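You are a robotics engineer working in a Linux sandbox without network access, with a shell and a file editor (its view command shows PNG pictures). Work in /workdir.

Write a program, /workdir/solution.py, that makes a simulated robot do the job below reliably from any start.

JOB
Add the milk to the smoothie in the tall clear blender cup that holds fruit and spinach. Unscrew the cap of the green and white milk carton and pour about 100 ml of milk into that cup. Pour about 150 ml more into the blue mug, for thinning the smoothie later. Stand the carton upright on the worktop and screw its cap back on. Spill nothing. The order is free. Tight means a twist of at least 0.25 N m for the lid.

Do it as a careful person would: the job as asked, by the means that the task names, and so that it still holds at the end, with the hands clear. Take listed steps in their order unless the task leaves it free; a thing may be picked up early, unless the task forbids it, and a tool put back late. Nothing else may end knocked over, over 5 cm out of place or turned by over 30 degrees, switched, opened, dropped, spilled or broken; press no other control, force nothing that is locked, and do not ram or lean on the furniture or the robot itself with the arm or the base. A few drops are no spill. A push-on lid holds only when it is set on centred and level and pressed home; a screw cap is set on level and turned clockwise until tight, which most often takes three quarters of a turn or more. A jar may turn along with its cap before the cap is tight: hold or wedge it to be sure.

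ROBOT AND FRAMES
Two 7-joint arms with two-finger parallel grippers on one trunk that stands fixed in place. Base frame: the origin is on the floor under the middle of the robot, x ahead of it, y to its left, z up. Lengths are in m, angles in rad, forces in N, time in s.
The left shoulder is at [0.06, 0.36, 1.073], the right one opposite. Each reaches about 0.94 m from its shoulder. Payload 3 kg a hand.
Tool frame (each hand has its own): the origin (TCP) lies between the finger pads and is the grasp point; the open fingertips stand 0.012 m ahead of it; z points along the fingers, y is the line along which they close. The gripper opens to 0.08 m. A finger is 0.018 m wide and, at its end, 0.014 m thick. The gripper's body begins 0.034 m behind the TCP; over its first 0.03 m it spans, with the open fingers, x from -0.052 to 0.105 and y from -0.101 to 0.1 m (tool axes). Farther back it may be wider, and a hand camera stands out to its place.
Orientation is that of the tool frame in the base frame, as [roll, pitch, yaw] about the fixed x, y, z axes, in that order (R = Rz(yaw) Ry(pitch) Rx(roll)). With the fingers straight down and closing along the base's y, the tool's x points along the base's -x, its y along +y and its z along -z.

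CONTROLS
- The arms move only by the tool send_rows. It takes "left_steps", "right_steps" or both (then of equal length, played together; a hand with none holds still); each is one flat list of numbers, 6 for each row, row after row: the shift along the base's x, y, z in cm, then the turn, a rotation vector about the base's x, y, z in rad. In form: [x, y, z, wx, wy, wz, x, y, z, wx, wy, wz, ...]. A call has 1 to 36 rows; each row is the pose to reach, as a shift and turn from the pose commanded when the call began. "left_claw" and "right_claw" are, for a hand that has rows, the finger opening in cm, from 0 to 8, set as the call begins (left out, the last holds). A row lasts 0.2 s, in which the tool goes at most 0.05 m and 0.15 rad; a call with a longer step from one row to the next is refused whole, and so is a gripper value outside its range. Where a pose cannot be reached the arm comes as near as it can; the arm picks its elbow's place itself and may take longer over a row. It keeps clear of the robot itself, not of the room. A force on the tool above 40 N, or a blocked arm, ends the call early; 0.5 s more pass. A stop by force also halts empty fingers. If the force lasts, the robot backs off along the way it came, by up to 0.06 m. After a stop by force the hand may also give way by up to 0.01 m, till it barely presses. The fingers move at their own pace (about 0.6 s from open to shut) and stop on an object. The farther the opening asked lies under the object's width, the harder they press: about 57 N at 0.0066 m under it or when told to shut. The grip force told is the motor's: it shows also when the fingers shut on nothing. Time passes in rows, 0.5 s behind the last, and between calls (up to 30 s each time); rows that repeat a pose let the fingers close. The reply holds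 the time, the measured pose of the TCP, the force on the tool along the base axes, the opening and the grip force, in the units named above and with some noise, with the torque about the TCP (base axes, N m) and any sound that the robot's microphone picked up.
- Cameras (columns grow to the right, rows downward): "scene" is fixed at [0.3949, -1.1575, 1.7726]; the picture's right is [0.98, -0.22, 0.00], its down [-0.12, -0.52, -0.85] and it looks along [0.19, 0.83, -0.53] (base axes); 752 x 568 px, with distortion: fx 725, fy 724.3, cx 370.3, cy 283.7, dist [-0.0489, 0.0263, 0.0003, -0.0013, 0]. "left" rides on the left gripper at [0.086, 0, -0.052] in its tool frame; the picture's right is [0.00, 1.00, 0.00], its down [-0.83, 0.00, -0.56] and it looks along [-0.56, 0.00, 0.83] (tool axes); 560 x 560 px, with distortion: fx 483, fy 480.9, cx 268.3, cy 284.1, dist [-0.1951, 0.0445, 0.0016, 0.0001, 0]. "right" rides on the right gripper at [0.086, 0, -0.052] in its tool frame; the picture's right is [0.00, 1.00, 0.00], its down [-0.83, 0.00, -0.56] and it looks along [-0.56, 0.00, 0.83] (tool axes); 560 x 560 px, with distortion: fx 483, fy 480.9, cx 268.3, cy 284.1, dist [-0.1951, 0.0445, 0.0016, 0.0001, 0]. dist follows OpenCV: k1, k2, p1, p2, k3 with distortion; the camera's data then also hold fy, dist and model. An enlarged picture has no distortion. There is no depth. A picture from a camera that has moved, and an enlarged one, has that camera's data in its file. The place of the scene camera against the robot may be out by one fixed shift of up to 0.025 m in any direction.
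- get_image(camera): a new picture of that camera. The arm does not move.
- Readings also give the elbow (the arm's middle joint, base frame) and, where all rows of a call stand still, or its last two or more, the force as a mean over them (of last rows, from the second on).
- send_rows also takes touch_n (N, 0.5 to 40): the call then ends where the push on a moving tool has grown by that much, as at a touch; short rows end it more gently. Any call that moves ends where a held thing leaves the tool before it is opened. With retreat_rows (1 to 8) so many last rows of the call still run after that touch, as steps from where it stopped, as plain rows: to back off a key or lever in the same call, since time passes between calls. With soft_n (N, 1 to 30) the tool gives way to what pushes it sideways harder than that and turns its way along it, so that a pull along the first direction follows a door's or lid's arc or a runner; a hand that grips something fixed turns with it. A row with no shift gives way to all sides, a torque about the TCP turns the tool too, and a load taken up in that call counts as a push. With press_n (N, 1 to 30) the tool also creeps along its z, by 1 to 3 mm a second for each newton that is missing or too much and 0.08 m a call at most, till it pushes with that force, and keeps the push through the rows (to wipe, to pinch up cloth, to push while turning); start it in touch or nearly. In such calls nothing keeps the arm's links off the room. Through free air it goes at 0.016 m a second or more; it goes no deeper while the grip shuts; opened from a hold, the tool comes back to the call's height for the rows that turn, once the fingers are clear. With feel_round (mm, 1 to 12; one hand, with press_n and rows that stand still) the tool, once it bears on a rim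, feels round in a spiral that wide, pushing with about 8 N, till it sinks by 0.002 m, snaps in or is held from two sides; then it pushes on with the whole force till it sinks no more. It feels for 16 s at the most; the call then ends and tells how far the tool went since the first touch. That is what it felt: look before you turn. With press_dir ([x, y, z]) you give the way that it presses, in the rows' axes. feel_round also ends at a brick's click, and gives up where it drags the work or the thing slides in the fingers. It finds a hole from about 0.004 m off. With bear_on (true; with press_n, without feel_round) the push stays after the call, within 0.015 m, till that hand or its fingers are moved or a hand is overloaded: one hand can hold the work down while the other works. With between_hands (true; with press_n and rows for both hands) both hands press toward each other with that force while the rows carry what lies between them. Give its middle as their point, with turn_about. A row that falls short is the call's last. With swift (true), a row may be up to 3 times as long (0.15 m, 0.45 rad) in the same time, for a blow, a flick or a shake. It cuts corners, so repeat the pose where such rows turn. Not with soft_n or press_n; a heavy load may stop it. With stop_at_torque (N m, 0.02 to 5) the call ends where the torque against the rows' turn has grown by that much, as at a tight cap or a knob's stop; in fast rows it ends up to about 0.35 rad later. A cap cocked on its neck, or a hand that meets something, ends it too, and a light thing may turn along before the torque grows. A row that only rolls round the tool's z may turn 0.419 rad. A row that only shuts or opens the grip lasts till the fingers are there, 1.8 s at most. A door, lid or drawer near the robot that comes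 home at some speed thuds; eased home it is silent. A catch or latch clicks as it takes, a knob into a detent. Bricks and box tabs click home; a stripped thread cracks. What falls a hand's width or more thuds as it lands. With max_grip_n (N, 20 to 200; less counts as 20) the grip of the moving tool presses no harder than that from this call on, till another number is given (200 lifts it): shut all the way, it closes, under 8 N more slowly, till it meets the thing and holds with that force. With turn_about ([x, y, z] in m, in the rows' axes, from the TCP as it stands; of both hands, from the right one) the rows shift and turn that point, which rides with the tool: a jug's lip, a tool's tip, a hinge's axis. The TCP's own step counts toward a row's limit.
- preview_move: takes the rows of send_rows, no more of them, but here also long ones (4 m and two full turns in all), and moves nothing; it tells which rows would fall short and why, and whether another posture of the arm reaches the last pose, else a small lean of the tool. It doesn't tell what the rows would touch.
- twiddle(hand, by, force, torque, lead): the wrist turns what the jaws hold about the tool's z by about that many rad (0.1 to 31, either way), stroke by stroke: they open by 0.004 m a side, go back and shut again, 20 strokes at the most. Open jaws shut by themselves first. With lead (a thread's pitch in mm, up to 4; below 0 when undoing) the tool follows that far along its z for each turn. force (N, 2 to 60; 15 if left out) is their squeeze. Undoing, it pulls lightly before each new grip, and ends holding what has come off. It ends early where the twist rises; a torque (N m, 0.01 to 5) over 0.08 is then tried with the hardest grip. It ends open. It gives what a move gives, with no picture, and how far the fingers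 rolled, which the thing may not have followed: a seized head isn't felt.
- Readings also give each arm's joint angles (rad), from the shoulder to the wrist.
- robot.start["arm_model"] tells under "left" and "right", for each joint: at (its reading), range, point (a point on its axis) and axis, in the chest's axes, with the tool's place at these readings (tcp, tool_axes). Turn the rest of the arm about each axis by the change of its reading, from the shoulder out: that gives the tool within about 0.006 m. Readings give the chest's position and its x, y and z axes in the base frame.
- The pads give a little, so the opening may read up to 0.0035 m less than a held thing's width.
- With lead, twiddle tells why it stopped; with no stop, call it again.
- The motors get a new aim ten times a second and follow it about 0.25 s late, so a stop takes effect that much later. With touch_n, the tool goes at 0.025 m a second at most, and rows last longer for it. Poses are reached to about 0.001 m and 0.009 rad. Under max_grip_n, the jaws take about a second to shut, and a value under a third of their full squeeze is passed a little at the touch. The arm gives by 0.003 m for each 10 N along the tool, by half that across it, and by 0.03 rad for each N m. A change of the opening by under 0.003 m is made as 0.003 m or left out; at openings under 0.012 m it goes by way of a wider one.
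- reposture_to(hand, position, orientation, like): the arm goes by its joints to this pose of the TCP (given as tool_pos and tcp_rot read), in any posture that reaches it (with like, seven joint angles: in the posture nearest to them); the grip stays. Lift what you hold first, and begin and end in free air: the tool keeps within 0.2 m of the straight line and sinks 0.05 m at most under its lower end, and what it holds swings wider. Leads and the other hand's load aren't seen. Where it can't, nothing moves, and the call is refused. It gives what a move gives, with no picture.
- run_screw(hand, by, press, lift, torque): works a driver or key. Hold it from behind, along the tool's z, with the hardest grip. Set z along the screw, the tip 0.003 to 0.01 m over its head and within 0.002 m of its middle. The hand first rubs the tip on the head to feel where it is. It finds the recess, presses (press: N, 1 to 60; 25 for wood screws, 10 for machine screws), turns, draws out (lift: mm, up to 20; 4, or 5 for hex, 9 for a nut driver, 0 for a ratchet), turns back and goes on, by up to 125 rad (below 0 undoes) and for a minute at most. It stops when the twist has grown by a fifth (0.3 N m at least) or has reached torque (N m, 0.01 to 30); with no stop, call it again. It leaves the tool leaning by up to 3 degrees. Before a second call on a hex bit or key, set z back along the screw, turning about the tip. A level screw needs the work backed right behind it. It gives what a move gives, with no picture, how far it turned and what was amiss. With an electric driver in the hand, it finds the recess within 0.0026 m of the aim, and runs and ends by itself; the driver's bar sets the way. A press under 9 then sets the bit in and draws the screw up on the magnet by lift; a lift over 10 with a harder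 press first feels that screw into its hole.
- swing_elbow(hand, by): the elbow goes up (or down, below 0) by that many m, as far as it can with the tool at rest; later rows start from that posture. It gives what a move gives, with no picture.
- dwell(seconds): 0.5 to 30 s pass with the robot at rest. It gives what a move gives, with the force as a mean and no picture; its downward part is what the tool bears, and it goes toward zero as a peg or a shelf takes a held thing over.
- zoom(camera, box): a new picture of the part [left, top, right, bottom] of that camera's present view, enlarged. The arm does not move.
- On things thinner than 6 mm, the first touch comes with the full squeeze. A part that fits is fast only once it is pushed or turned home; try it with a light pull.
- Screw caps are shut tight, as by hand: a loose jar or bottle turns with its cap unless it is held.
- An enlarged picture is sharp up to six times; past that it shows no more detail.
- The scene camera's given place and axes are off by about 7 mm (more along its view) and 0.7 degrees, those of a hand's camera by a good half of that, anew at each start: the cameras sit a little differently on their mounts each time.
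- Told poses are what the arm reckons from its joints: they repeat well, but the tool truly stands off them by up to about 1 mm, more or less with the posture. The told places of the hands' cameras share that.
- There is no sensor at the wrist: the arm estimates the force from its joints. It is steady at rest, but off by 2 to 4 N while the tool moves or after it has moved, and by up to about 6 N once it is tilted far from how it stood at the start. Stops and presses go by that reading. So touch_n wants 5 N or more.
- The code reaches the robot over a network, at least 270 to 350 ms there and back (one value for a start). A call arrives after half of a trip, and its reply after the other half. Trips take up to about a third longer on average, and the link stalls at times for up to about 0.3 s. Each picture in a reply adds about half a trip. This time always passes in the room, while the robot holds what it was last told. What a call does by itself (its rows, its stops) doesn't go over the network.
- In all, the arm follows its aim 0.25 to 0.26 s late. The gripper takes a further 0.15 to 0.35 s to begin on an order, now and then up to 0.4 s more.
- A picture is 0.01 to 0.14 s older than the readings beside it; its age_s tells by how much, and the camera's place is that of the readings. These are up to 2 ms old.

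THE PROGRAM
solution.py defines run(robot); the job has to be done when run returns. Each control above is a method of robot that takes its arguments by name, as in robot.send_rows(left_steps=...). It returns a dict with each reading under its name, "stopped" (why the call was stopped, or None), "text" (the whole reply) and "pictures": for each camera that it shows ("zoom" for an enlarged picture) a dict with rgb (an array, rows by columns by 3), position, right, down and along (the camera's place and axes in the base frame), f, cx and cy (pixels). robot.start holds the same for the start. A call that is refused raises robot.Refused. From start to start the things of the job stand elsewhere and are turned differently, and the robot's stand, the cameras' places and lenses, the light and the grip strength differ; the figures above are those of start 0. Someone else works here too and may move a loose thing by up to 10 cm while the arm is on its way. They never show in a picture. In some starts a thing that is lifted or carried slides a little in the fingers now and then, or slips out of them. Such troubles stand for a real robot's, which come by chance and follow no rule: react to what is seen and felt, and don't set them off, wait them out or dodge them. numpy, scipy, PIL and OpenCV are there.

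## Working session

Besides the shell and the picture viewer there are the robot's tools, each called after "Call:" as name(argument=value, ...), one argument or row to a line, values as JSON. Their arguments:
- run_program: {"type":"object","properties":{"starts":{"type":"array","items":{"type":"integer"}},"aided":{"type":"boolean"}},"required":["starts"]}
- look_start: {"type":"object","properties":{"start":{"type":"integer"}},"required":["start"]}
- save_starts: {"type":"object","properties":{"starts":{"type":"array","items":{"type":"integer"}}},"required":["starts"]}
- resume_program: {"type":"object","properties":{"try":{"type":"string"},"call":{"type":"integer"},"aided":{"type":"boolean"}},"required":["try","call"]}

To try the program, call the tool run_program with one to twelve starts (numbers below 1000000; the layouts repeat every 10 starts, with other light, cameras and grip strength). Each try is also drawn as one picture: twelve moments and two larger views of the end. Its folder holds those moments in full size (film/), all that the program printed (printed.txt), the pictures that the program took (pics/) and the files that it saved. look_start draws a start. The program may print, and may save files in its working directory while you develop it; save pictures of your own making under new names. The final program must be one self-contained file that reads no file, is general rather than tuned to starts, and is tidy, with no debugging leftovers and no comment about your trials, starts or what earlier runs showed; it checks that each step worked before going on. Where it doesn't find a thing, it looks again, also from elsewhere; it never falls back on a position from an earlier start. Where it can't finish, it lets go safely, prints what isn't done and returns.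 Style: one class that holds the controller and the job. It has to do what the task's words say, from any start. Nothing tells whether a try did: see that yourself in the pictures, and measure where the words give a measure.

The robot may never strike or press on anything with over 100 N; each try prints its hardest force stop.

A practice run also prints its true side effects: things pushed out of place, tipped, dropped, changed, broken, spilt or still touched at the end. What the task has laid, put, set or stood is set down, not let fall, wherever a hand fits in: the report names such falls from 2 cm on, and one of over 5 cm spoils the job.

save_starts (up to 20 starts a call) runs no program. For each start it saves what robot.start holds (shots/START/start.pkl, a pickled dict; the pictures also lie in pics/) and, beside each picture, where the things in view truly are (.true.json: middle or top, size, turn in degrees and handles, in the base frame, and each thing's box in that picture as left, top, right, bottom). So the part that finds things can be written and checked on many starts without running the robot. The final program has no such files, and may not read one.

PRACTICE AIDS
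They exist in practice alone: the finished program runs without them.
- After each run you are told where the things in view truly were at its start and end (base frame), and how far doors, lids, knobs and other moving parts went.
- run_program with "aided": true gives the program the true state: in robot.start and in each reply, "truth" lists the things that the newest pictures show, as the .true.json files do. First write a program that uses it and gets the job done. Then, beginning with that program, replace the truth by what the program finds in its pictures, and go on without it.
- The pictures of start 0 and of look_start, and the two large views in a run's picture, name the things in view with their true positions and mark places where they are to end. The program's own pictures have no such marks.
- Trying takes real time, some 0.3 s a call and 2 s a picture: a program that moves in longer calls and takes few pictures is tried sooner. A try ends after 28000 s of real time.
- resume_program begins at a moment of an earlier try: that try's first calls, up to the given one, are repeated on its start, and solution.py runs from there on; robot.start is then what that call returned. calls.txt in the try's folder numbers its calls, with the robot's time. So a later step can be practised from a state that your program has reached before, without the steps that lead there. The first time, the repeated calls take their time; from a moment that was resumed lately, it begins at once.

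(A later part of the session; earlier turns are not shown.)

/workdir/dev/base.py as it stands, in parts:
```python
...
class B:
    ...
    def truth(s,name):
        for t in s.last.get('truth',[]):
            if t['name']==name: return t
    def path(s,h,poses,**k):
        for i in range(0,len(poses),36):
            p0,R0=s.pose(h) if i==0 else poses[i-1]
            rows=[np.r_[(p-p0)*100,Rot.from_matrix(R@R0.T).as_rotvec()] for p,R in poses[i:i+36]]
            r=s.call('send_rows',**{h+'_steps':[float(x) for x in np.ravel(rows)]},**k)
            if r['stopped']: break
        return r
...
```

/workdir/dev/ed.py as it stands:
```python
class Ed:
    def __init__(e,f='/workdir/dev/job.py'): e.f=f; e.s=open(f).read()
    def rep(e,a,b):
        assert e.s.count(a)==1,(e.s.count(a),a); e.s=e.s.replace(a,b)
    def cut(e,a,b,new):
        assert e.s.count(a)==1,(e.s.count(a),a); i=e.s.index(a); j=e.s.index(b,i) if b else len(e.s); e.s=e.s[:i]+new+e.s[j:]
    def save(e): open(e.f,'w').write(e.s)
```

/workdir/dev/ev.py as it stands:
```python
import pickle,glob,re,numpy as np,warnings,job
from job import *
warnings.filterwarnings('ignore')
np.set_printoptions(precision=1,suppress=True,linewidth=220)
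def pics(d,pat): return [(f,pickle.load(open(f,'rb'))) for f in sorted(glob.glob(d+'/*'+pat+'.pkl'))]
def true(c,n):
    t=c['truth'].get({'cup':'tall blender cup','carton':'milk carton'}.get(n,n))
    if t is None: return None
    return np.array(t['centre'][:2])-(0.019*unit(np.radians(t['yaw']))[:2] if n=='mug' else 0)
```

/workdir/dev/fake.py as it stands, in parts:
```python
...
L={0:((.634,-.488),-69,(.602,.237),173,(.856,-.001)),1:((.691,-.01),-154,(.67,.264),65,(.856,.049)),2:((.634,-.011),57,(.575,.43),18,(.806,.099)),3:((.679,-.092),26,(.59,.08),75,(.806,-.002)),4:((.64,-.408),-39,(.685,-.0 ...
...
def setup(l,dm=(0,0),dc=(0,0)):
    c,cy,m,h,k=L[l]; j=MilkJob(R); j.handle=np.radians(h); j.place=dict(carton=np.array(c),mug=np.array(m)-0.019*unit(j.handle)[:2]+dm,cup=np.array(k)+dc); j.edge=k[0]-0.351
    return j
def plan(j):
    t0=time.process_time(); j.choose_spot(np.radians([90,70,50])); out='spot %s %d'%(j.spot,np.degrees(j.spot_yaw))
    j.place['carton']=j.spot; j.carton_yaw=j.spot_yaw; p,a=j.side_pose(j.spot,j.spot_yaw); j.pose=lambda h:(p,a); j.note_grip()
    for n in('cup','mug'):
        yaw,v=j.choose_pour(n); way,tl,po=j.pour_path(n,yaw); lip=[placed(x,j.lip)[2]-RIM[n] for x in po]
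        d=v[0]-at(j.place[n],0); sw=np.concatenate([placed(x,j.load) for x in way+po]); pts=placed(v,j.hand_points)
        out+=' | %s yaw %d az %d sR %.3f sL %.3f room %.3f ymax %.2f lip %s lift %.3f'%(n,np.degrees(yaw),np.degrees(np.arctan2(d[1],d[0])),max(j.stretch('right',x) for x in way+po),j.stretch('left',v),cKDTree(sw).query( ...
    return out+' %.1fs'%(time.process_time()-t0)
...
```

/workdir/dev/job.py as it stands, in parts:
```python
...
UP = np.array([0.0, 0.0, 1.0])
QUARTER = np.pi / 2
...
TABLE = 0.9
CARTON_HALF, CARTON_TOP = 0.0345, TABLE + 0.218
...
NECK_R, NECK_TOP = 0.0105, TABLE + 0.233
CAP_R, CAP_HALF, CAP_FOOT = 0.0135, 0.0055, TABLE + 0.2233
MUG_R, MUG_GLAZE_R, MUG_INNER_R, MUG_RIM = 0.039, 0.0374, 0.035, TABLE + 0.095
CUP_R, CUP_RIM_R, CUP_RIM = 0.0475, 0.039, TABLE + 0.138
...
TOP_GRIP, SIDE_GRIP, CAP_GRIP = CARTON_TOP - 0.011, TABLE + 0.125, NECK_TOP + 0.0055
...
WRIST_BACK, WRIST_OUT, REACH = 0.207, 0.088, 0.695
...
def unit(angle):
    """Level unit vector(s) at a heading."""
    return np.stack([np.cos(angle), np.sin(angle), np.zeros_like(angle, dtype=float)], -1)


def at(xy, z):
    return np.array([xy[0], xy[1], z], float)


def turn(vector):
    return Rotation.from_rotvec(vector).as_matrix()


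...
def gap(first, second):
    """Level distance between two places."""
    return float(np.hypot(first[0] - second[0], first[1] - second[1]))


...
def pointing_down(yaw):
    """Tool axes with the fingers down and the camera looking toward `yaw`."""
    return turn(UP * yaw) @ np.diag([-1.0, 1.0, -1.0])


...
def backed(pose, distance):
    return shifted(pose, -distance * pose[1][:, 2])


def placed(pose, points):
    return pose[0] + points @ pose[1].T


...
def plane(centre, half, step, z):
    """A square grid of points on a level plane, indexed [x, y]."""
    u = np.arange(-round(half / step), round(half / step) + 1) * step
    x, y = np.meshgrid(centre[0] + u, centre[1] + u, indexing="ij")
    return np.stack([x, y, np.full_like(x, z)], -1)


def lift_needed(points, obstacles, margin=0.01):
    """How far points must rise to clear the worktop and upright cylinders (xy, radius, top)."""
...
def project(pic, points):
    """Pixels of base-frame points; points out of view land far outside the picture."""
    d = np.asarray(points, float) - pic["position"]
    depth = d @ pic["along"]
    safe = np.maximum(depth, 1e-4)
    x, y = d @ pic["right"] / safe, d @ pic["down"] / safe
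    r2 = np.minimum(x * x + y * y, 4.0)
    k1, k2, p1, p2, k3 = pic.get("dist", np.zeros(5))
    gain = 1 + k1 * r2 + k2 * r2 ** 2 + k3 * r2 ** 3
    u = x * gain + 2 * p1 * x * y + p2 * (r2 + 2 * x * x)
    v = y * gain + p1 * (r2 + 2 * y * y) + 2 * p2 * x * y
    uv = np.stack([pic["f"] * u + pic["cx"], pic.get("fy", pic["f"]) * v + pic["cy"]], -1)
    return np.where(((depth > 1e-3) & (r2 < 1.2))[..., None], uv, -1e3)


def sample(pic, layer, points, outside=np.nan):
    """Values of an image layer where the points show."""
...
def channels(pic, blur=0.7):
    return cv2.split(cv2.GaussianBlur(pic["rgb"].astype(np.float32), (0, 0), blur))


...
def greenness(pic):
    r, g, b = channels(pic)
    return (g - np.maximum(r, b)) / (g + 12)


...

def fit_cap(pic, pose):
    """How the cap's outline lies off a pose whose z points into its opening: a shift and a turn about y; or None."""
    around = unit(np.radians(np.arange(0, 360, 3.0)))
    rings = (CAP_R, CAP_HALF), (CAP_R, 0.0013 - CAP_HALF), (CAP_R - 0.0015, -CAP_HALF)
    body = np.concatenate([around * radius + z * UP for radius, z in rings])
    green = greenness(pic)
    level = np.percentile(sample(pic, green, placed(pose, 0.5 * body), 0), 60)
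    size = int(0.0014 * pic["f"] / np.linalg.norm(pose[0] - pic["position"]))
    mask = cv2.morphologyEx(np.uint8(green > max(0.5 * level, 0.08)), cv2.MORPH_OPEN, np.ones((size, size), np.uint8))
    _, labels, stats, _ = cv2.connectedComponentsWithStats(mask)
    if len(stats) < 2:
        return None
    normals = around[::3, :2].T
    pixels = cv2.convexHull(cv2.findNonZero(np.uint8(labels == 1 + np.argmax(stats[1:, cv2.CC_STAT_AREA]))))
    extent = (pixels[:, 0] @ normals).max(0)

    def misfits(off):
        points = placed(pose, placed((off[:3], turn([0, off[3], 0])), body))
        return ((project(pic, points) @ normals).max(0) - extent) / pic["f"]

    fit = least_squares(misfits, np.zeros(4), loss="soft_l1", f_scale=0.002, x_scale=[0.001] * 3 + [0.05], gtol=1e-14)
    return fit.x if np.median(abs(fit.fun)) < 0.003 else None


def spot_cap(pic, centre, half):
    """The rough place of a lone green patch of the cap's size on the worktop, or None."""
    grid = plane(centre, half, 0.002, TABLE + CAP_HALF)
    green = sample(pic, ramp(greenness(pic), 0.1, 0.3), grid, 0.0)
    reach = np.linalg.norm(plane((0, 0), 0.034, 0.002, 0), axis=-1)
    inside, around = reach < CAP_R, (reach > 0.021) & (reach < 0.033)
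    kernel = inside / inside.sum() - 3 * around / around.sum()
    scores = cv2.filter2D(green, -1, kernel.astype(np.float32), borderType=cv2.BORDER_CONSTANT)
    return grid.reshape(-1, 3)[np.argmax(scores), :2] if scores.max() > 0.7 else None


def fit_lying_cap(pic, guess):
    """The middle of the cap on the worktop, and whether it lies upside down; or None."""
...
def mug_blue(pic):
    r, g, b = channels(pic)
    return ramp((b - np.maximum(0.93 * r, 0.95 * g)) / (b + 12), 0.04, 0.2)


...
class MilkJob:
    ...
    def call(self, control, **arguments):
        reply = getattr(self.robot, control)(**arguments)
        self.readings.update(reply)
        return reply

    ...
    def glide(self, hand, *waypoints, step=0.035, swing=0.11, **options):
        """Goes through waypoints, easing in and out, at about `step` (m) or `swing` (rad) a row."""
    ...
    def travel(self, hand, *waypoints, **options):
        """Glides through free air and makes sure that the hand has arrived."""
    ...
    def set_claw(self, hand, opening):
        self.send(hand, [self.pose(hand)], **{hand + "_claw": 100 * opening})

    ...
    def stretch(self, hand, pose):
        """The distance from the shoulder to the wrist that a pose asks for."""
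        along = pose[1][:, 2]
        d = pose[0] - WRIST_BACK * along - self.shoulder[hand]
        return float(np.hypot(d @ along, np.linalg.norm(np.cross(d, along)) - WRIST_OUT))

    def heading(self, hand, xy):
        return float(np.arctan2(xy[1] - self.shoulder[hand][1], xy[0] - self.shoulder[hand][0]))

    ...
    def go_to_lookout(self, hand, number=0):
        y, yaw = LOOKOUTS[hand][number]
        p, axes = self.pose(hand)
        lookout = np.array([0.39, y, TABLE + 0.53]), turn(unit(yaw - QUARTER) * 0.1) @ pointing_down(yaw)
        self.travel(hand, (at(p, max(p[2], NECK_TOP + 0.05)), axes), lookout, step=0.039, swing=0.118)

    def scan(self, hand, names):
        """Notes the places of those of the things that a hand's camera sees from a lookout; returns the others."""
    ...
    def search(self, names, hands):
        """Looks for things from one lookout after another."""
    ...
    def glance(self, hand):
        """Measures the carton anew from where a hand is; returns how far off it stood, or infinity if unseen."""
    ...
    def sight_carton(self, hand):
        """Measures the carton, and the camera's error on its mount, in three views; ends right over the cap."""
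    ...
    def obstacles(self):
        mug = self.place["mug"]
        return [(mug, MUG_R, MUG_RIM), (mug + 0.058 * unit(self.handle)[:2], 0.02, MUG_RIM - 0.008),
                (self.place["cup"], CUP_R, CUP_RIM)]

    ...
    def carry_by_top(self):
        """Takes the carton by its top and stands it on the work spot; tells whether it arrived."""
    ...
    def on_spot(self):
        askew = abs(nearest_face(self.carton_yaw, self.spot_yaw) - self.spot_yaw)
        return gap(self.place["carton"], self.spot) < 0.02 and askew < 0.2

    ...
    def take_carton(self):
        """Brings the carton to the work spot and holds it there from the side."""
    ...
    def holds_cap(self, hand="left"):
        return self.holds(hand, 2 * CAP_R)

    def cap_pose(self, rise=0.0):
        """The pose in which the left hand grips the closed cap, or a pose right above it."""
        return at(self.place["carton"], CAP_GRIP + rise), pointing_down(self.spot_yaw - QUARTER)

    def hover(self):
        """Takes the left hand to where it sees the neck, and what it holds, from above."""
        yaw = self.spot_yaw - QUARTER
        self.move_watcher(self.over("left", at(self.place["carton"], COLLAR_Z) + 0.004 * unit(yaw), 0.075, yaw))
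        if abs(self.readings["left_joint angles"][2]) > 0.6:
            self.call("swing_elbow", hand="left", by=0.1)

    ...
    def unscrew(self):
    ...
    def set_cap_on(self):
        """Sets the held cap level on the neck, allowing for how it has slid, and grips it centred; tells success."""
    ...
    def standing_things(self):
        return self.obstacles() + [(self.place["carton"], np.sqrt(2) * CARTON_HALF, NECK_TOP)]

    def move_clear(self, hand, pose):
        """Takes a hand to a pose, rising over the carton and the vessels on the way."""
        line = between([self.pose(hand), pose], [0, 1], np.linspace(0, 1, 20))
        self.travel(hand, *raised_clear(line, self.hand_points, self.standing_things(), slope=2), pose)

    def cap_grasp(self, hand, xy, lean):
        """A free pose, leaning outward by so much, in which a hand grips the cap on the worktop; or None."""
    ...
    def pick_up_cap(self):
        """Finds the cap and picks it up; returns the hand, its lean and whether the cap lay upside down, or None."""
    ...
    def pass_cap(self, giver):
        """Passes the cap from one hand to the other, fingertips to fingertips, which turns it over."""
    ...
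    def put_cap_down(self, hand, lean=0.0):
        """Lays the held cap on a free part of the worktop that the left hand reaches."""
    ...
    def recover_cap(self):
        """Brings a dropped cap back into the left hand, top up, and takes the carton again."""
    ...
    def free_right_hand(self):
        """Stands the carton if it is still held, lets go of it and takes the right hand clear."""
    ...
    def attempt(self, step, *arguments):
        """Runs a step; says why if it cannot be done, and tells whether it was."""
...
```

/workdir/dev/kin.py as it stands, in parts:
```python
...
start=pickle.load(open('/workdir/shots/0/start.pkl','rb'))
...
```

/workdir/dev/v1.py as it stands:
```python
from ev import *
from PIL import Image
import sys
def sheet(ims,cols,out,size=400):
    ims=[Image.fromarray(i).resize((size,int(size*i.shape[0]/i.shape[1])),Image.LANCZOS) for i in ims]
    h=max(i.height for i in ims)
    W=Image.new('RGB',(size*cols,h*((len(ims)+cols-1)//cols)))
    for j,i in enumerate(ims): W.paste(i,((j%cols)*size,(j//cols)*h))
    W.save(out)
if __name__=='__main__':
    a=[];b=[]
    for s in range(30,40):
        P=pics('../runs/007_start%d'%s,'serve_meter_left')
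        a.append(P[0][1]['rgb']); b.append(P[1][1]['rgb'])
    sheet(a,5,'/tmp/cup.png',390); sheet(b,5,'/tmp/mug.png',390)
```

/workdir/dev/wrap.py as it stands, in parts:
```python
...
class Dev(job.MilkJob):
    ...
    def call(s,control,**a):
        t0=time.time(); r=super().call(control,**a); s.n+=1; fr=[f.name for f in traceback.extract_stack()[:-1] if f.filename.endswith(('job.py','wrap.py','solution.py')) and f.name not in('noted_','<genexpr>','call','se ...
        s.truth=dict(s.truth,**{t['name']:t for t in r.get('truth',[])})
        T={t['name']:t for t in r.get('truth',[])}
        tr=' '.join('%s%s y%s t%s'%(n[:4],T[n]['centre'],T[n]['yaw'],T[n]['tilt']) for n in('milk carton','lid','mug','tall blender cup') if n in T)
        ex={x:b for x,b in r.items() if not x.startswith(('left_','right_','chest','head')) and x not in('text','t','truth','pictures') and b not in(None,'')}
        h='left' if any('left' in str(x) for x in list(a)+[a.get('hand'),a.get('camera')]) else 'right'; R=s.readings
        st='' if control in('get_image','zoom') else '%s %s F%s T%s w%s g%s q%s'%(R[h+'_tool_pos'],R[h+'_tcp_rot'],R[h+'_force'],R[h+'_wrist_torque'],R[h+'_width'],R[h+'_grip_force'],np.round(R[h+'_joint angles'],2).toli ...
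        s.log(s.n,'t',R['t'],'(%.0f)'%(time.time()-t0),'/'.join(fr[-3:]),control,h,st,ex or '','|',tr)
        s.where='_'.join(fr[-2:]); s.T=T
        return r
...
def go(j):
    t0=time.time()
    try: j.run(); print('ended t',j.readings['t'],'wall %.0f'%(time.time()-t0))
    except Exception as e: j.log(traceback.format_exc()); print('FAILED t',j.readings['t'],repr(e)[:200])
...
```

```bash
cd /workdir/dev && tail -12 ../runs/009_start51/log.txt | cut -c1-200; for s in 50 51 52 53 55 57 58 59; do echo == $s; grep -h "scan\['.*cap" ../runs/009_start$s/log.txt | sed "s/{.*'cap'/cap/; s/yaw.*//" | head -4; grep -h " lid\[" ../runs/009_start$s/log.txt | tail -1 | sed 's/.*lid/lid/' | cut -c1-45; done; python3 - <<'E'
from v1 import *
ims=[]
for s in (50,51,52,53,55,57,58,59):
    f,p=pics('../runs/009_start%d'%s,'search_scan_left')[-1 if s!=50 else 2]; im=p['rgb'].copy()
    t=true(p,'lid')
    if t is not None: u=project(p,at(t,0.905)).astype(int); cv2.circle(im,tuple(map(int,u)),22,(255,0,0),1)
    ims.append(im[160:560,80:480])
P=pics('../runs/009_start50','pick_up_cap_zoom'); ims+=[P[0][1]['rgb'],pics('../runs/009_start50','pick_up_cap_left')[0][1]['rgb']]
sheet(ims,5,'/tmp/a.png',390)
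E
```

```text
    yaw = min(np.radians(np.arange(55, 111, 9.0)), key=pour_cost)
  File "/workdir/dev/job.py", line 765, in pour_cost
    way, _, poses = self.pour_path(name, yaw)
                    ~~~~~~~~~~~~~~^^^^^^^^^^^
  File "/workdir/dev/job.py", line 759, in pour_path
    way = between([shifted(self.grip_pose, CARRY_HEIGHT * UP), poses[0]], [0, 1], np.linspace(0, 1, 16))
                   ~~~~~~~^^^^^^^^^^^^^^^^^^^^^^^^^^^^^^^^^^^
  File "/workdir/dev/job.py", line 94, in shifted
    return pose[0] + shift, pose[1]
           ~~~~^^^
TypeError: 'NoneType' object is not subscriptable

== 50
   ## scan['left', ['cap']] -> [] cap: [0.792, 0.0731]} 
   ## scan['left', ['cap']] -> [] cap: [0.792, 0.0747]} 
   ## scan['left', ['cap']] -> [] cap: [0.792, 0.0733]} 
   ## scan['left', ['cap']] -> [] cap: [0.792, 0.0749]} 
lid[0.795, 0.074, 0.905] y-163.0 t180 mug[0.6
== 51
   ## scan['left', ['cap']] -> [] cap: [0.828, 0.1158]} 
lid[0.829, 0.117, 0.905] y-50.0 t180 mug[0.67
== 52
   ## scan['left', ['cap']] -> [] cap: [0.806, 0.1716]} 
lid[0.801, 0.17, 0.909] y82.0 t163 mug[0.575,
== 53
   ## scan['left', ['cap']] -> [] cap: [0.774, 0.0746]} 
lid[0.776, 0.075, 0.905] y108.0 t180 mug[0.59
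== 55
   ## scan['left', ['cap']] -> [] cap: [0.852, 0.0999]} 
lid[0.812, 0.222, 1.091] y105.0 t36 mug[0.566
== 57
   ## scan['left', ['cap']] -> [] cap: [0.886, 0.0454]} 
lid[0.889, 0.045, 0.905] y-66.0 t0 mug[0.63, 
== 58
   ## scan['left', ['cap']] -> [] cap: [0.886, 0.1091]} 
lid[0.871, 0.112, 0.914] y174.0 t132 mug[0.54
== 59
   ## scan['left', ['cap']] -> [] cap: [0.864, 0.1049]} 
lid[0.81, 0.226, 1.092] y15.0 t37 mug[0.627, 
```

View /tmp/a.png

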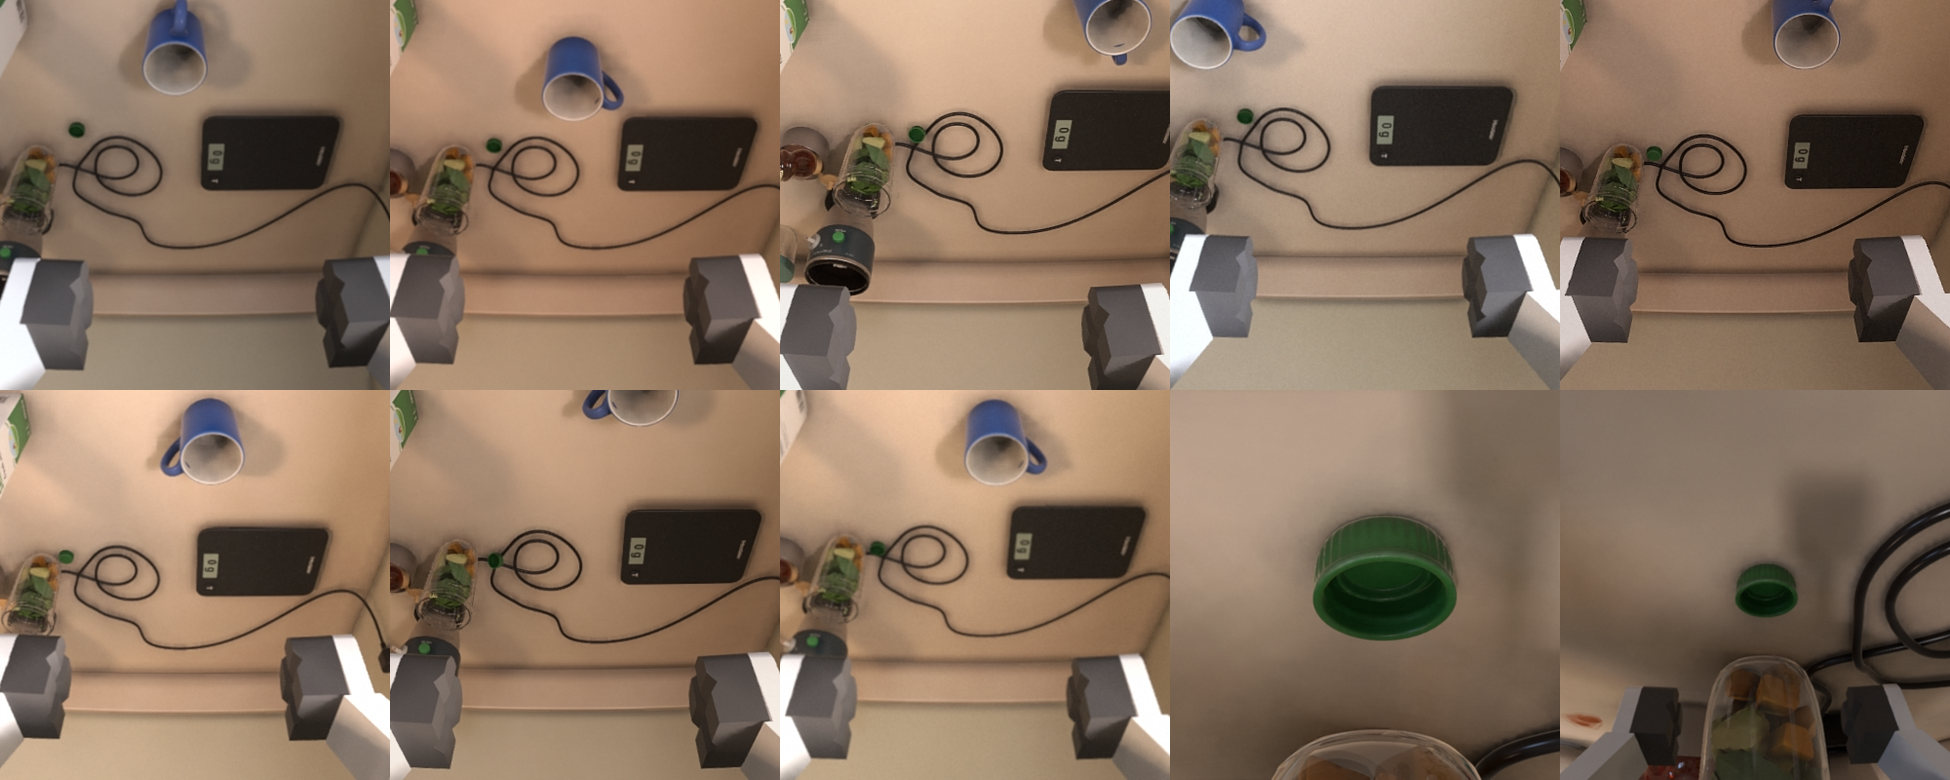

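```bash
cd /workdir/dev && cat > t50.py <<'E'
from v1 import *
np.set_printoptions(precision=4,suppress=True)
f,pic=pics('../runs/009_start50','pick_up_cap_zoom')[0]
pose=at(pic['place']['cap'],TABLE+CAP_HALF),pointing_down(0)
g=greenness(pic); print(pic['f'],np.linalg.norm(pose[0]-pic['position']),np.percentile(g,[50,90,95,99]))
src=open('job.py').read(); a=src.index('def fit_cap('); b=src.index('def spot_cap(')
exec(src[a:b].replace("    return fit.x if","    print(level,size,fit.x,np.median(abs(fit.fun)),np.round(1e3*fit.fun)); sheet([np.dstack([mask*255]*3),pic['rgb']],2,'/tmp/a.png',400)\n    return fit.x if"))
print(fit_cap(pic,pose))
E
python3 t50.py
```

```text
1105.2 0.14722368697712446 [-0.1552 -0.0978  0.3707  0.4963]
0.4945809 10 [-0.017  -0.0118  0.0106  0.2801] 0.0063237107494800065 [ -6.  -5.  -4.  -3.  -3.  -2.  -0.   1.   5.   7.  11.  13.  14.  13.  12.   8.   4.  -2.  -7. -10.  -8.  -7.  -6.  -5.  -3.  -2.  -1.   2.   3.   7.  11.  12.  11.  11.   9.   7.   2.  -4.  -9.  -8.]
None
```

```bash
cd /workdir/dev && python3 - <<'E'
from ed import Ed
e=Ed()
e.cut('def fit_cap(','def spot_cap(','''def fit_cap(pic, pose, lying=False):
    """How the cap's outline lies off a pose: its shift and, unless it is lying flat, its turn about y; or None."""
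    around = unit(np.radians(np.arange(0, 360, 3.0)))
    rings = (CAP_R, CAP_HALF), (CAP_R, 0.0013 - CAP_HALF), (CAP_R - 0.0015, -CAP_HALF)
    body = np.concatenate([around * radius + z * UP for radius, z in rings])
    green, free = greenness(pic), np.array([1, 1, not lying, not lying])
    level = 0 if lying else np.percentile(sample(pic, green, placed(pose, 0.5 * body), 0), 60)
    size = int(0.0014 * pic["f"] / np.linalg.norm(pose[0] - pic["position"]))
    mask = cv2.morphologyEx(np.uint8(green > max(0.5 * level, 0.08)), cv2.MORPH_OPEN, np.ones((size, size), np.uint8))
    _, labels, stats, _ = cv2.connectedComponentsWithStats(mask)
    if len(stats) < 2:
        return None
    normals = around[::3, :2].T
    pixels = cv2.convexHull(cv2.findNonZero(np.uint8(labels == 1 + np.argmax(stats[1:, cv2.CC_STAT_AREA]))))
    extent = (pixels[:, 0] @ normals).max(0)

    def misfits(v):
        off = v * free
        points = placed(pose, placed((off[:3], turn([0, off[3], 0])), body))
        return ((project(pic, points) @ normals).max(0) - extent) / pic["f"]

    fit = least_squares(misfits, np.zeros(4), loss="soft_l1", f_scale=0.002, x_scale=[0.001] * 3 + [0.05], gtol=1e-14)
    return fit.x * free if np.median(abs(fit.fun)) < (0.012 if lying else 0.003) else None


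''')
e.cut('def fit_lying_cap(','def mug_blue(','''def find_lying_cap(pic, guess):
    """The middle of the cap on the worktop and whether its dark hollow faces up; or None."""
    pose = at(guess, TABLE + CAP_HALF), pointing_down(0)
    off = fit_cap(pic, pose, lying=True)
    if off is None:
        return None
    top = placed(pose, off[:3]) + CAP_HALF * UP
    rings = top + unit(np.radians(np.arange(0, 360, 6.0))) * np.array([0.012, 0.009, 0.007, 0.005])[:, None, None]
    light = sample(pic, channels(pic)[1], rings, 0)
    return top[:2], np.percentile(light[1:], 25) < 0.7 * np.median(light[0])


''')
e.rep("fit_lying_cap(zoom","find_lying_cap(zoom")
e.rep('''        return [(mug, MUG_R, MUG_RIM), (mug + 0.058 * unit(self.handle)[:2], 0.02, MUG_RIM - 0.008),
                (self.place["cup"], CUP_R, CUP_RIM)]
''','''        cap = [(self.place["cap"], CAP_R, TABLE + 2 * CAP_HALF)] if "cap" in self.place else []
        return [(mug, MUG_R, MUG_RIM), (mug + 0.058 * unit(self.handle)[:2], 0.02, MUG_RIM - 0.008),
                (self.place["cup"], CUP_R, CUP_RIM), *cap]
''')
e.rep('''            if self.holds_cap():
                self.hover()
            seen = self.glance("left") < np.inf if self.holds_cap() else self.sight_carton("left")
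''','''            seen = self.look_at_neck() < np.inf if self.mount_error["left"].any() else self.sight_carton("left")
''')
e.rep('''            self.hover()
            if early < 0.002 and self.glance("left") < 0.003:
''','''            if self.look_at_neck() < 0.003 and early < 0.002:
''')
e.rep('''    def held_cap(self):''','''    def look_at_neck(self):
        self.hover()
        return self.glance("left")

    def held_cap(self):''')
e.rep('''        for _ in range(4):
            self.go_to_lookout("left")
            self.search(["carton"], ("right", "left"))
            if self.carry_by_top():
''','''        for number in range(4):
            self.go_to_lookout("left")
            self.search(["carton"], ("right", "left"))
            if (number == 0 and self.spot is not None and self.on_spot()) or self.carry_by_top():
                self.set_claw("right", 0.08)
''')
e.cut('    def unscrew(','    def set_cap_on(','''    def unscrew(self):
        """Takes the cap off and notes how it sits in the fingers."""
        self.travel("left", self.cap_pose(0.022), left_claw=4.5)
        if not self.glide("left", self.cap_pose(), step=0.005, touch_n=9):
            raise RuntimeError("the fingers do not get round the cap")
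        self.closed = False
        for _ in range(3):
            self.call("twiddle", hand="left", by=-9, force=40, torque=1.5, lead=-3)
            if self.holds_cap():
                self.has_cap = "left"
                self.travel("left", backed(self.pose("left"), 0.03), step=0.008)
                self.hover()
                return
        raise RuntimeError("the cap does not come off")

'''.replace('''        """Takes the cap off and notes how it sits in the fingers."""\n''',''))
e.rep('''            if not self.holds_cap():
                self.recover_cap()
            if not self.set_cap_on():
''','''            if not self.holds_cap():
                self.fetch_cap()
            if self.grip_pose is None:
                self.take_carton()
            if self.look_at_neck() == np.inf or not self.set_cap_on():
''')
e.rep("----------------------------------------------------------------------------------- a dropped cap","-------------------------------------------------------------------------- the cap on the worktop")
e.cut('    def standing_things(','    def move_clear(','''    def standing_things(self):
        """What a hand that works at the worktop has to keep clear of."""
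        xy = self.place["carton"]
        holder = [(xy - back * unit(self.spot_yaw)[:2], 0.1, SIDE_GRIP + 0.065) for back in (0.08, 0.2)]
        return self.obstacles()[:3] + [(xy, np.sqrt(2) * CARTON_HALF, NECK_TOP)] + (holder if self.grip_pose else [])

''')
e.rep('''        self.search(["cap"], ("left", "right"))
        for lean, hand''','''        self.go_to_lookout("left")
        self.scan("left", ["mug"])
        if self.scan("left", ["cap"]) or not self.cap_grasp("left", self.place["cap"], 0.0):
            self.free_right_hand()
            self.search(["cap"], ("left", "right"))
        for lean, hand''')
e.rep('''        self.go_to_lookout("left")
        self.scan("left", ["mug"])
        if self.scan("left", ["cap"]) or not''','''        self.go_to_lookout("left")
        if "cap" in self.scan("left", ["cap", "mug"]) or not''')
e.rep('''            self.has_cap = hand if self.holds_cap(hand) else None
''','''            self.has_cap = hand if self.holds_cap(hand) else None
            del self.place["cap"]
''')
e.rep('''        self.go_to_lookout(giver)
        self.travel(giver, backed''','''        self.go_to_lookout(giver)
        self.free_right_hand()
        self.travel(giver, backed''')
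e.cut('    def put_cap_down(','    # -------','''    def put_cap_down(self, hand, lean=0.0):
        """Lays the held cap on a free part of the worktop that the left hand reaches."""
        places = plane(self.spot + [0.06, 0.06], 0.2, 0.02, 0).reshape(-1, 3)[:, :2]
        places = places[(places[:, 0] > self.spot[0] - 0.025) & (places[:, 0] < self.place["cup"][0] - 0.13)]
        for xy in sorted(places, key=lambda xy: gap(xy, self.spot + [0.08, 0.11])):
            grasp = self.cap_grasp(hand, xy, lean, room=0.025)
            if grasp and self.cap_grasp("left", xy, 0.0, room=0.025):
                self.move_clear(hand, backed(grasp, 0.025))
                if self.has_cap:
                    self.glide(hand, grasp, step=0.005, touch_n=7)
                    self.has_cap, self.place["cap"] = None, xy
                self.set_claw(hand, 0.05)
                self.move_clear(hand, (at(grasp[0], NECK_TOP + 0.03), grasp[1]))
                return
        raise RuntimeError("there is no free place to lay the cap down")

    def fetch_cap(self):
        """Brings the cap from the worktop into the left hand, top up."""
        for _ in range(6):
            hand, lean, upside_down = self.pick_up_cap()
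            if self.has_cap and upside_down and not lean:
                self.pass_cap(hand)
                hand, upside_down = self.has_cap or hand, self.has_cap == hand
            if self.has_cap == "left" and not lean and not upside_down:
                return
            if self.has_cap:
                self.put_cap_down(hand, lean)
            self.go_to_lookout(hand)
        raise RuntimeError("the cap could not be brought back to the carton")

''')
e.cut('    def cap_grasp(','    def pick_up_cap(','''    def cap_grasp(self, hand, xy, lean, room=0.008):
        """A pose with some room, leaning outward by so much, in which a hand grips a cap on the worktop; or None."""
        for yaw in self.heading(hand, xy) + np.array([0, 0.4, -0.4, 0.8, -0.8, 1.2, -1.2, 1.6, -1.6]):
            axes = turn(unit(yaw - QUARTER) * lean) @ pointing_down(yaw)
            pose = backed((at(xy, TABLE + CAP_HALF + 0.01 * lean), axes), 0.008)
            free = lift_needed(placed(pose, self.hand_points) + room * UP, self.standing_things(), room) == 0
            if free and self.stretch(hand, pose) < REACH:
                return pose
        return None

''')
e.rep('''        self.cap_rest = self.held_cap()

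    def free''','''        if self.has_cap:
            self.cap_rest = self.held_cap()
            self.put_cap_down("left")

    def free''')
e.rep('''        for _ in range(3):
            way, *path''','''        for _ in range(3):
            if self.grip_pose is None:
                self.take_carton()
            way, *path''')
e.rep("except (RuntimeError, self.robot.Refused) as trouble:","except Exception as trouble:  # whatever went wrong, the hands still have to let go safely")
e.rep('''        if self.attempt(self.open_carton):
''','''        self.attempt(self.open_carton)
        if self.cap_off:
''') if 0 else None
e.save()
E
cat > t50.py <<'E'
from v1 import *
from fake import *
np.set_printoptions(precision=3,suppress=True)
for f,pic in pics('../runs/009_start50','pick_up_cap_zoom')[:2]: print(find_lying_cap(pic,pic['place']['cap']))
for l in L:
    j=setup(l); plan(j); t0=time.process_time(); out=[]
    j.move_clear=lambda h,p: out.append(p); j.glide=j.set_claw=lambda *a,**k:None; j.has_cap='left'
    j.put_cap_down('left'); g=out[0]; print(l,'spot',j.spot,'cap',j.place['cap'],'yaw %.0f'%np.degrees(np.arctan2(-g[1][1,0],-g[1][0,0])),'stretch %.3f %.3f'%(j.stretch('left',g),j.stretch('left',out[1])),'%.2fs'%(time.process_time()-t0))
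E
python3 t50.py
```

```text
(array([0.795, 0.075]), np.True_)
(array([0.796, 0.075]), np.True_)
0 spot [0.57 0.  ] cap [0.71 0.1 ] yaw -91 stretch 0.616 0.680 0.13s
1 spot [0.57 0.  ] cap [0.55 0.14] yaw -93 stretch 0.455 0.538 0.34s
2 spot [0.57 0.  ] cap [0.63 0.14] yaw -90 stretch 0.528 0.601 0.05s
3 spot [ 0.54 -0.08] cap [0.52 0.18] yaw -21 stretch 0.412 0.503 0.60s
4 spot [ 0.6 -0.1] cap [0.68 0.1 ] yaw -92 stretch 0.589 0.655 0.29s
5 spot [0.57 0.  ] cap [0.65 0.12] yaw -114 stretch 0.554 0.624 0.01s
6 spot [0.567 0.   ] cap [0.647 0.12 ] yaw -114 stretch 0.551 0.622 0.01s
7 spot [0.62 0.  ] cap [0.7  0.12] yaw -112 stretch 0.600 0.665 0.02s
8 spot [0.574 0.   ] cap [0.654 0.12 ] yaw -114 stretch 0.557 0.627 0.02s
9 spot [0.57 0.  ] cap [0.65 0.12] yaw -114 stretch 0.554 0.624 0.01s
```

```bash
cd /workdir/dev && python3 - <<'E'
from ed import Ed
e=Ed()
e.cut('    def cap_grasp(','    def pick_up_cap(','''    def cap_grasp(self, hand, xy, lean, rooms=(0.025, 0.018, 0.01)):
        """A pose with room about it, leaning outward by so much, that grips a cap on the worktop; or None."""
        for room, extra in itertools.product(rooms, (0, 0.4, -0.4, 0.8, -0.8, 1.2, -1.2, 1.6, -1.6)):
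            yaw = self.heading(hand, xy) + extra
            axes = turn(unit(yaw - QUARTER) * lean) @ pointing_down(yaw)
            pose = backed((at(xy, TABLE + CAP_HALF + 0.01 * lean), axes), 0.008)
            free = lift_needed(placed(pose, self.hand_points) + room * UP, self.standing_things(), room) == 0
            if free and self.stretch(hand, pose) < REACH:
                return pose
        return None

''')
e.s=e.s.replace('room=0.025)','rooms=[0.025])')
e.save()
E
cat > ../solution.py <<'E'
import sys,os; sys.path.insert(0,'/workdir/dev')
from wrap import *
from fake import L
class D(Dev):
    def serve(s,name):
        if name=='mug': return
        if s.l in(0,5):
            s.pick_up_cap(); s.pass_cap('left'); s.put_cap_down(s.has_cap); s.go_to_lookout('right')
        if s.l in(2,7):
            s.pick_up_cap(); s.move_clear('left',(at(s.spot+[0.06,0.07],1.17),pointing_down(-0.8))); s.set_claw('left',0.05); s.has_cap=None; s.call('dwell',seconds=2)
        if s.l==9:
            s.free_right_hand(); s.spot=s.spot+[0.03,0]
    def held_cap(s):
        r=super().held_cap(); print('seat',r); return r
def run(robot):
    T={t['name']:t for t in robot.start['truth']}
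    j=D(robot); j.l=min(L,key=lambda k:gap(L[k][0],T['milk carton']['centre'])); real=job.find_lying_cap
    def fl(pic,g):
        r=real(pic,g); t=j.truth['lid']; print('lying',t['centre'],t['tilt'],'fit',r); return r
    job.find_lying_cap=fl
    go(j)
E
python3 -c "import job,wrap"
```

```text
(no output)
```

Call:
run_program(
  starts=[60,62,63,64,65,67,69],
  aided=true,
)

```text
start 60: the program ran to its end; ended at 174 s after 66 calls; force stops 1, the hardest at 40 N; side effects: milk carton/cap is still touched; milk carton is still touched; picture: runs/010_start60/film.png
truly, at the start (base frame, m): milk carton middle [0.634, -0.488, 1.016], turned -69.0 degrees; tall blender cup middle [0.856, -0.001, 0.969], turned -75.0 degrees; mug middle [0.602, 0.237, 0.947], turned 173.0 degrees; worktop top [0.86, -0.14, 0.9], turned -90.0 degrees; lid middle [0.634, -0.488, 1.131], turned -69.0 degrees; spinach leaf middle [0.809, -0.42, 0.931], turned -75.0 degrees; spinach leaf middle [0.819, -0.4, 0.927], turned -127.0 degrees; spinach leaf middle [0.809, -0.414, 0.918], turned -97.0 degrees; spinach leaf middle [0.813, -0.439, 0.922], turned -39.0 degrees
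truly, at the end (base frame, m): milk carton middle [0.574, -0.005, 1.016], turned -89.0 degrees; tall blender cup middle [0.856, -0.001, 0.969], turned -75.0 degrees; mug middle [0.602, 0.237, 0.947], turned 173.0 degrees; worktop top [0.86, -0.14, 0.9], turned -90.0 degrees; lid middle [0.716, 0.101, 0.942], turned -77.0 degrees; spinach leaf middle [0.859, -0.005, 1.008], turned 46.0 degrees; spinach leaf middle [0.884, 0.007, 0.995], turned 117.0 degrees; spinach leaf middle [0.879, -0.003, 1.005], turned 87.0 degrees; blender cord middle [0.951, 0.223, 0.91]; kitchen scale tare button middle [0.9, 0.299, 0.919], slid to -0.0 (shut 0.0, open 0.002); honey cap middle [0.898, -0.101, 0.93], turned 138.0 degrees; honey lid middle [0.924, -0.077, 0.949], turned to 123.2 degrees (shut 0.0, open 165.0); measuring cup middle [0.896, -0.164, 0.922], turned -72.0 degrees; top drawer middle [0.799, 0.308, 0.769], slid to 0.0 (shut 0.0, open 0.615); honey bottle middle [0.868, -0.143, 0.966], turned 138.0 degrees; pulse key middle [0.955, -0.053, 1.037], slid to -0.0 (shut 0.0, open 0.004)
truly, parts that move: pulse key slides from 0 (shut) to 4 (open) mm: -0 at the start, -0 to -0 on the way, -0 at the end; honey lid turns from 0 (shut) to 165 (open) degrees: 123.2 at the start, 123.2 to 123.2 on the way, 123.2 at the end; speed dial turns from 0 (shut) to 110 (open) degrees: 0 at the start, 0 to 0 on the way, 0 at the end; safety collar slides from 0 (shut) to 2 (open) mm: -0 at the start, -0 to -0 on the way, -0 at the end; drive coupling turns from 0 (shut) to 360 (open) degrees: -0 at the start, -0 to -0 on the way, -0 at the end; kitchen scale tare button slides from 0 (shut) to 2 (open) mm: -0 at the start, -0 to -0 on the way, -0 at the end; top drawer slides from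 0 (shut) to 615 (open) mm: 0 at the start, 0 to 0 on the way, 0 at the end
seat [-0.004 -0.001  0.004 -0.033]
Stopped: the left hand was stopped on its way: stopped in row 14 (left hand): the arm was blocked; the commanded pose is now the measured one.
Stopped: the left hand was stopped on its way: stopped in row 23 (left hand): the arm was blocked (forearm on something outside); the commanded pose is now the measured one.
Not done: about 0 ml of 100 ml of milk went into the cup.
Not done: about 0 ml of 150 ml of milk went into the mug.
Not done: the carton's cap is not screwed on.
ended t 174.0 wall 364

start 62: the program ran to its end; ended at 173 s after 71 calls; force stops 0; side effects: none; picture: runs/010_start62/film.png
truly, at the start (base frame, m): milk carton middle [0.634, -0.011, 1.016], turned 57.0 degrees; tall blender cup middle [0.806, 0.098, 0.969], turned -75.0 degrees; mug middle [0.575, 0.43, 0.947], turned 18.0 degrees; worktop top [0.81, -0.04, 0.9], turned -90.0 degrees; lid middle [0.634, -0.011, 1.131], turned 57.0 degrees
truly, at the end (base frame, m): milk carton middle [0.567, -0.001, 1.016], turned 0.0 degrees; tall blender cup middle [0.806, 0.098, 0.969], turned -75.0 degrees; mug middle [0.575, 0.43, 0.947], turned 18.0 degrees; worktop top [0.81, -0.04, 0.9], turned -90.0 degrees
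truly, parts that move: pulse key slides from 0 (shut) to 4 (open) mm: -0 at the start, -0 to -0 on the way, -0 at the end; speed dial turns from 0 (shut) to 110 (open) degrees: 0 at the start, 0 to 0 on the way, 0 at the end; honey lid turns from 0 (shut) to 165 (open) degrees: 123.2 at the start, 123.2 to 123.2 on the way, 123.2 at the end
seat [-0.003  0.002  0.004 -0.046]
lying [0.637, 0.14, 0.905] 0 fit (array([0.638, 0.143]), np.False_)
Stopped: the cap has fallen where neither hand can take it.
Not done: about 0 ml of 100 ml of milk went into the cup.
Not done: about 0 ml of 150 ml of milk went into the mug.
Not done: the carton's cap is not screwed on.
ended t 173.2 wall 376

start 63: the program ran to its end; ended at 129 s after 47 calls; force stops 0; side effects: milk carton/cap is still touched; picture: runs/010_start63/film.png
truly, at the start (base frame, m): milk carton middle [0.679, -0.092, 1.016], turned 26.0 degrees; tall blender cup middle [0.806, -0.001, 0.969], turned -75.0 degrees; mug middle [0.59, 0.08, 0.947], turned 75.0 degrees; worktop top [0.81, -0.14, 0.9], turned -90.0 degrees; lid middle [0.679, -0.092, 1.131], turned 26.0 degrees; spinach leaf middle [0.794, 0.004, 1.0], turned -81.0 degrees; spinach leaf middle [0.804, 0.028, 0.999], turned 20.0 degrees; spinach leaf middle [0.806, 0.024, 1.0], turned 31.0 degrees; spinach leaf middle [0.809, -0.005, 1.008], turned 46.0 degrees; spinach leaf middle [0.805, 0.016, 0.995], turned 1.0 degrees
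truly, at the end (base frame, m): milk carton middle [0.556, -0.08, 1.016], turned 0.0 degrees; tall blender cup middle [0.806, -0.001, 0.969], turned -75.0 degrees; mug middle [0.59, 0.08, 0.947], turned 75.0 degrees; worktop top [0.81, -0.14, 0.9], turned -90.0 degrees; lid middle [0.391, 0.25, 1.422], turned 0.0 degrees
truly, parts that move: pulse key slides from 0 (shut) to 4 (open) mm: -0 at the start, -0 to -0 on the way, -0 at the end; speed dial turns from 0 (shut) to 110 (open) degrees: 0 at the start, 0 to 0 on the way, 0 at the end
seat [-0.004 -0.     0.004 -0.047]
Stopped: there is no free place to lay the cap down.
Stopped: there is no free place to lay the cap down.
Not done: about 0 ml of 100 ml of milk went into the cup.
Not done: about 0 ml of 150 ml of milk went into the mug.
Not done: the carton's cap is not screwed on.
ended t 128.9 wall 307

start 64: the program ran to its end; ended at 213 s after 77 calls; force stops 0; side effects: none; picture: runs/010_start64/film.png
truly, at the start (base frame, m): milk carton middle [0.64, -0.408, 1.016], turned -39.0 degrees; tall blender cup middle [0.906, 0.049, 0.969], turned -75.0 degrees; mug middle [0.685, -0.02, 0.947], turned 5.0 degrees; worktop top [0.91, -0.09, 0.9], turned -90.0 degrees; lid middle [0.64, -0.408, 1.131], turned -39.0 degrees
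truly, at the end (base frame, m): milk carton middle [0.585, -0.089, 1.016], turned 0.0 degrees; tall blender cup middle [0.906, 0.049, 0.969], turned -75.0 degrees; mug middle [0.685, -0.02, 0.947], turned 5.0 degrees; worktop top [0.91, -0.09, 0.9], turned -90.0 degrees; lid middle [0.585, -0.089, 1.131], turned 88.0 degrees
truly, parts that move: honey lid turns from 0 (shut) to 165 (open) degrees: 123.2 at the start, 123.2 to 123.2 on the way, 123.2 at the end; pulse key slides from 0 (shut) to 4 (open) mm: -0 at the start, -0 to -0 on the way, -0 at the end; kitchen scale tare button slides from 0 (shut) to 2 (open) mm: -0 at the start, -0 to -0 on the way, -0 at the end
seat [-0.001 -0.     0.004 -0.021]
lying [0.625, 0.09, 0.905] 0 fit (array([0.624, 0.091]), np.False_)
seat [-0.005  0.     0.005 -0.021]
Not done: about 0 ml of 100 ml of milk went into the cup.
Not done: about 0 ml of 150 ml of milk went into the mug.
The carton is closed.
ended t 213.0 wall 469

start 65: the program ran to its end; ended at 283 s after 99 calls; force stops 0; side effects: none; picture: runs/010_start65/film.png
truly, at the start (base frame, m): milk carton middle [0.56, -0.295, 1.016], turned -170.0 degrees; tall blender cup middle [0.856, 0.049, 0.969], turned -75.0 degrees; mug middle [0.566, 0.334, 0.947], turned 157.0 degrees; worktop top [0.86, -0.09, 0.9], turned -90.0 degrees; lid middle [0.56, -0.295, 1.131], turned -170.0 degrees
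truly, at the end (base frame, m): milk carton middle [0.569, 0.001, 1.016], turned -179.0 degrees; tall blender cup middle [0.856, 0.049, 0.969], turned -75.0 degrees; mug middle [0.566, 0.334, 0.947], turned 157.0 degrees; worktop top [0.86, -0.09, 0.9], turned -90.0 degrees; lid middle [0.569, 0.001, 1.131], turned -90.0 degrees
truly, parts that move: pulse key slides from 0 (shut) to 4 (open) mm: -0 at the start, -0 to -0 on the way, -0 at the end
seat [-0.003 -0.001  0.004 -0.066]
lying [0.653, 0.118, 0.905] 0 fit (array([0.654, 0.119]), np.False_)
Stopped: the left hand was stopped on its way: stopped in row 8 (left hand): the arm was blocked; the commanded pose is now the measured one.
seat [-0.005 -0.001  0.004 -0.08 ]
Not done: about 0 ml of 100 ml of milk went into the cup.
Not done: about 0 ml of 150 ml of milk went into the mug.
The carton is closed.
ended t 282.5 wall 664

start 67: the program ran to its end; ended at 175 s after 71 calls; force stops 0; side effects: none; picture: runs/010_start67/film.png
truly, at the start (base frame, m): milk carton middle [0.73, -0.347, 1.016], turned 21.0 degrees; tall blender cup middle [0.906, -0.002, 0.969], turned -75.0 degrees; mug middle [0.63, 0.272, 0.947], turned -59.0 degrees; worktop top [0.91, -0.14, 0.9], turned -90.0 degrees; lid middle [0.73, -0.347, 1.131], turned 21.0 degrees
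truly, at the end (base frame, m): milk carton middle [0.61, 0.0, 1.016], turned 0.0 degrees; tall blender cup middle [0.906, -0.002, 0.969], turned -75.0 degrees; mug middle [0.63, 0.272, 0.947], turned -59.0 degrees; worktop top [0.91, -0.14, 0.9], turned -90.0 degrees
truly, parts that move: speed dial turns from 0 (shut) to 110 (open) degrees: 0 at the start, 0 to 0 on the way, 0 at the end; pulse key slides from 0 (shut) to 4 (open) mm: -0 at the start, -0 to -0 on the way, -0 at the end; honey lid turns from 0 (shut) to 165 (open) degrees: 123.2 at the start, 123.2 to 123.2 on the way, 123.2 at the end; top drawer slides from 0 (shut) to 615 (open) mm: 0 at the start, 0 to 0 on the way, 0 at the end; kitchen scale tare button slides from 0 (shut) to 2 (open) mm: -0 at the start, -0 to -0 on the way, -0 at the end
seat [-0.002  0.     0.003 -0.021]
lying [0.711, 0.12, 0.905] 0 fit (array([0.711, 0.121]), np.False_)
Stopped: the cap has fallen where neither hand can take it.
Not done: about 0 ml of 100 ml of milk went into the cup.
Not done: about 0 ml of 150 ml of milk went into the mug.
Not done: the carton's cap is not screwed on.
ended t 175.2 wall 418

start 69: the program ran to its end; ended at 421 s after 109 calls; force stops 0; side effects: milk carton tipped; milk carton/cap on the floor; milk carton broken; spilled 216 ml or g; milk carton is still touched; something was spilt; picture: runs/010_start69/film.png
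truly, at the start (base frame, m): milk carton middle [0.635, -0.213, 1.016], turned 84.0 degrees; tall blender cup middle [0.856, 0.049, 0.969], turned -75.0 degrees; mug middle [0.627, 0.307, 0.947], turned 65.0 degrees; worktop top [0.86, -0.09, 0.9], turned -90.0 degrees; lid middle [0.635, -0.213, 1.131], turned 84.0 degrees
truly, at the end (base frame, m): milk carton middle [0.386, -0.27, 1.419], turned 4.0 degrees; tall blender cup middle [0.856, 0.049, 0.969], turned -75.0 degrees; mug middle [0.627, 0.307, 0.947], turned 65.0 degrees; worktop top [0.86, -0.09, 0.9], turned -90.0 degrees
truly, parts that move: pulse key slides from 0 (shut) to 4 (open) mm: -0 at the start, -0 to -0 on the way, -0 at the end
seat [-0.004 -0.001  0.003 -0.026]
lying [0.649, 0.119, 0.905] 0 fit (array([0.651, 0.12 ]), np.False_)
seat [-0.004 -0.     0.003 -0.023]
Stopped: the cap does not come off.
Not done: about 0 ml of 100 ml of milk went into the cup.
Not done: about 0 ml of 150 ml of milk went into the mug.
Not done: the carton's cap is not screwed on.
ended t 421.2 wall 1031
```

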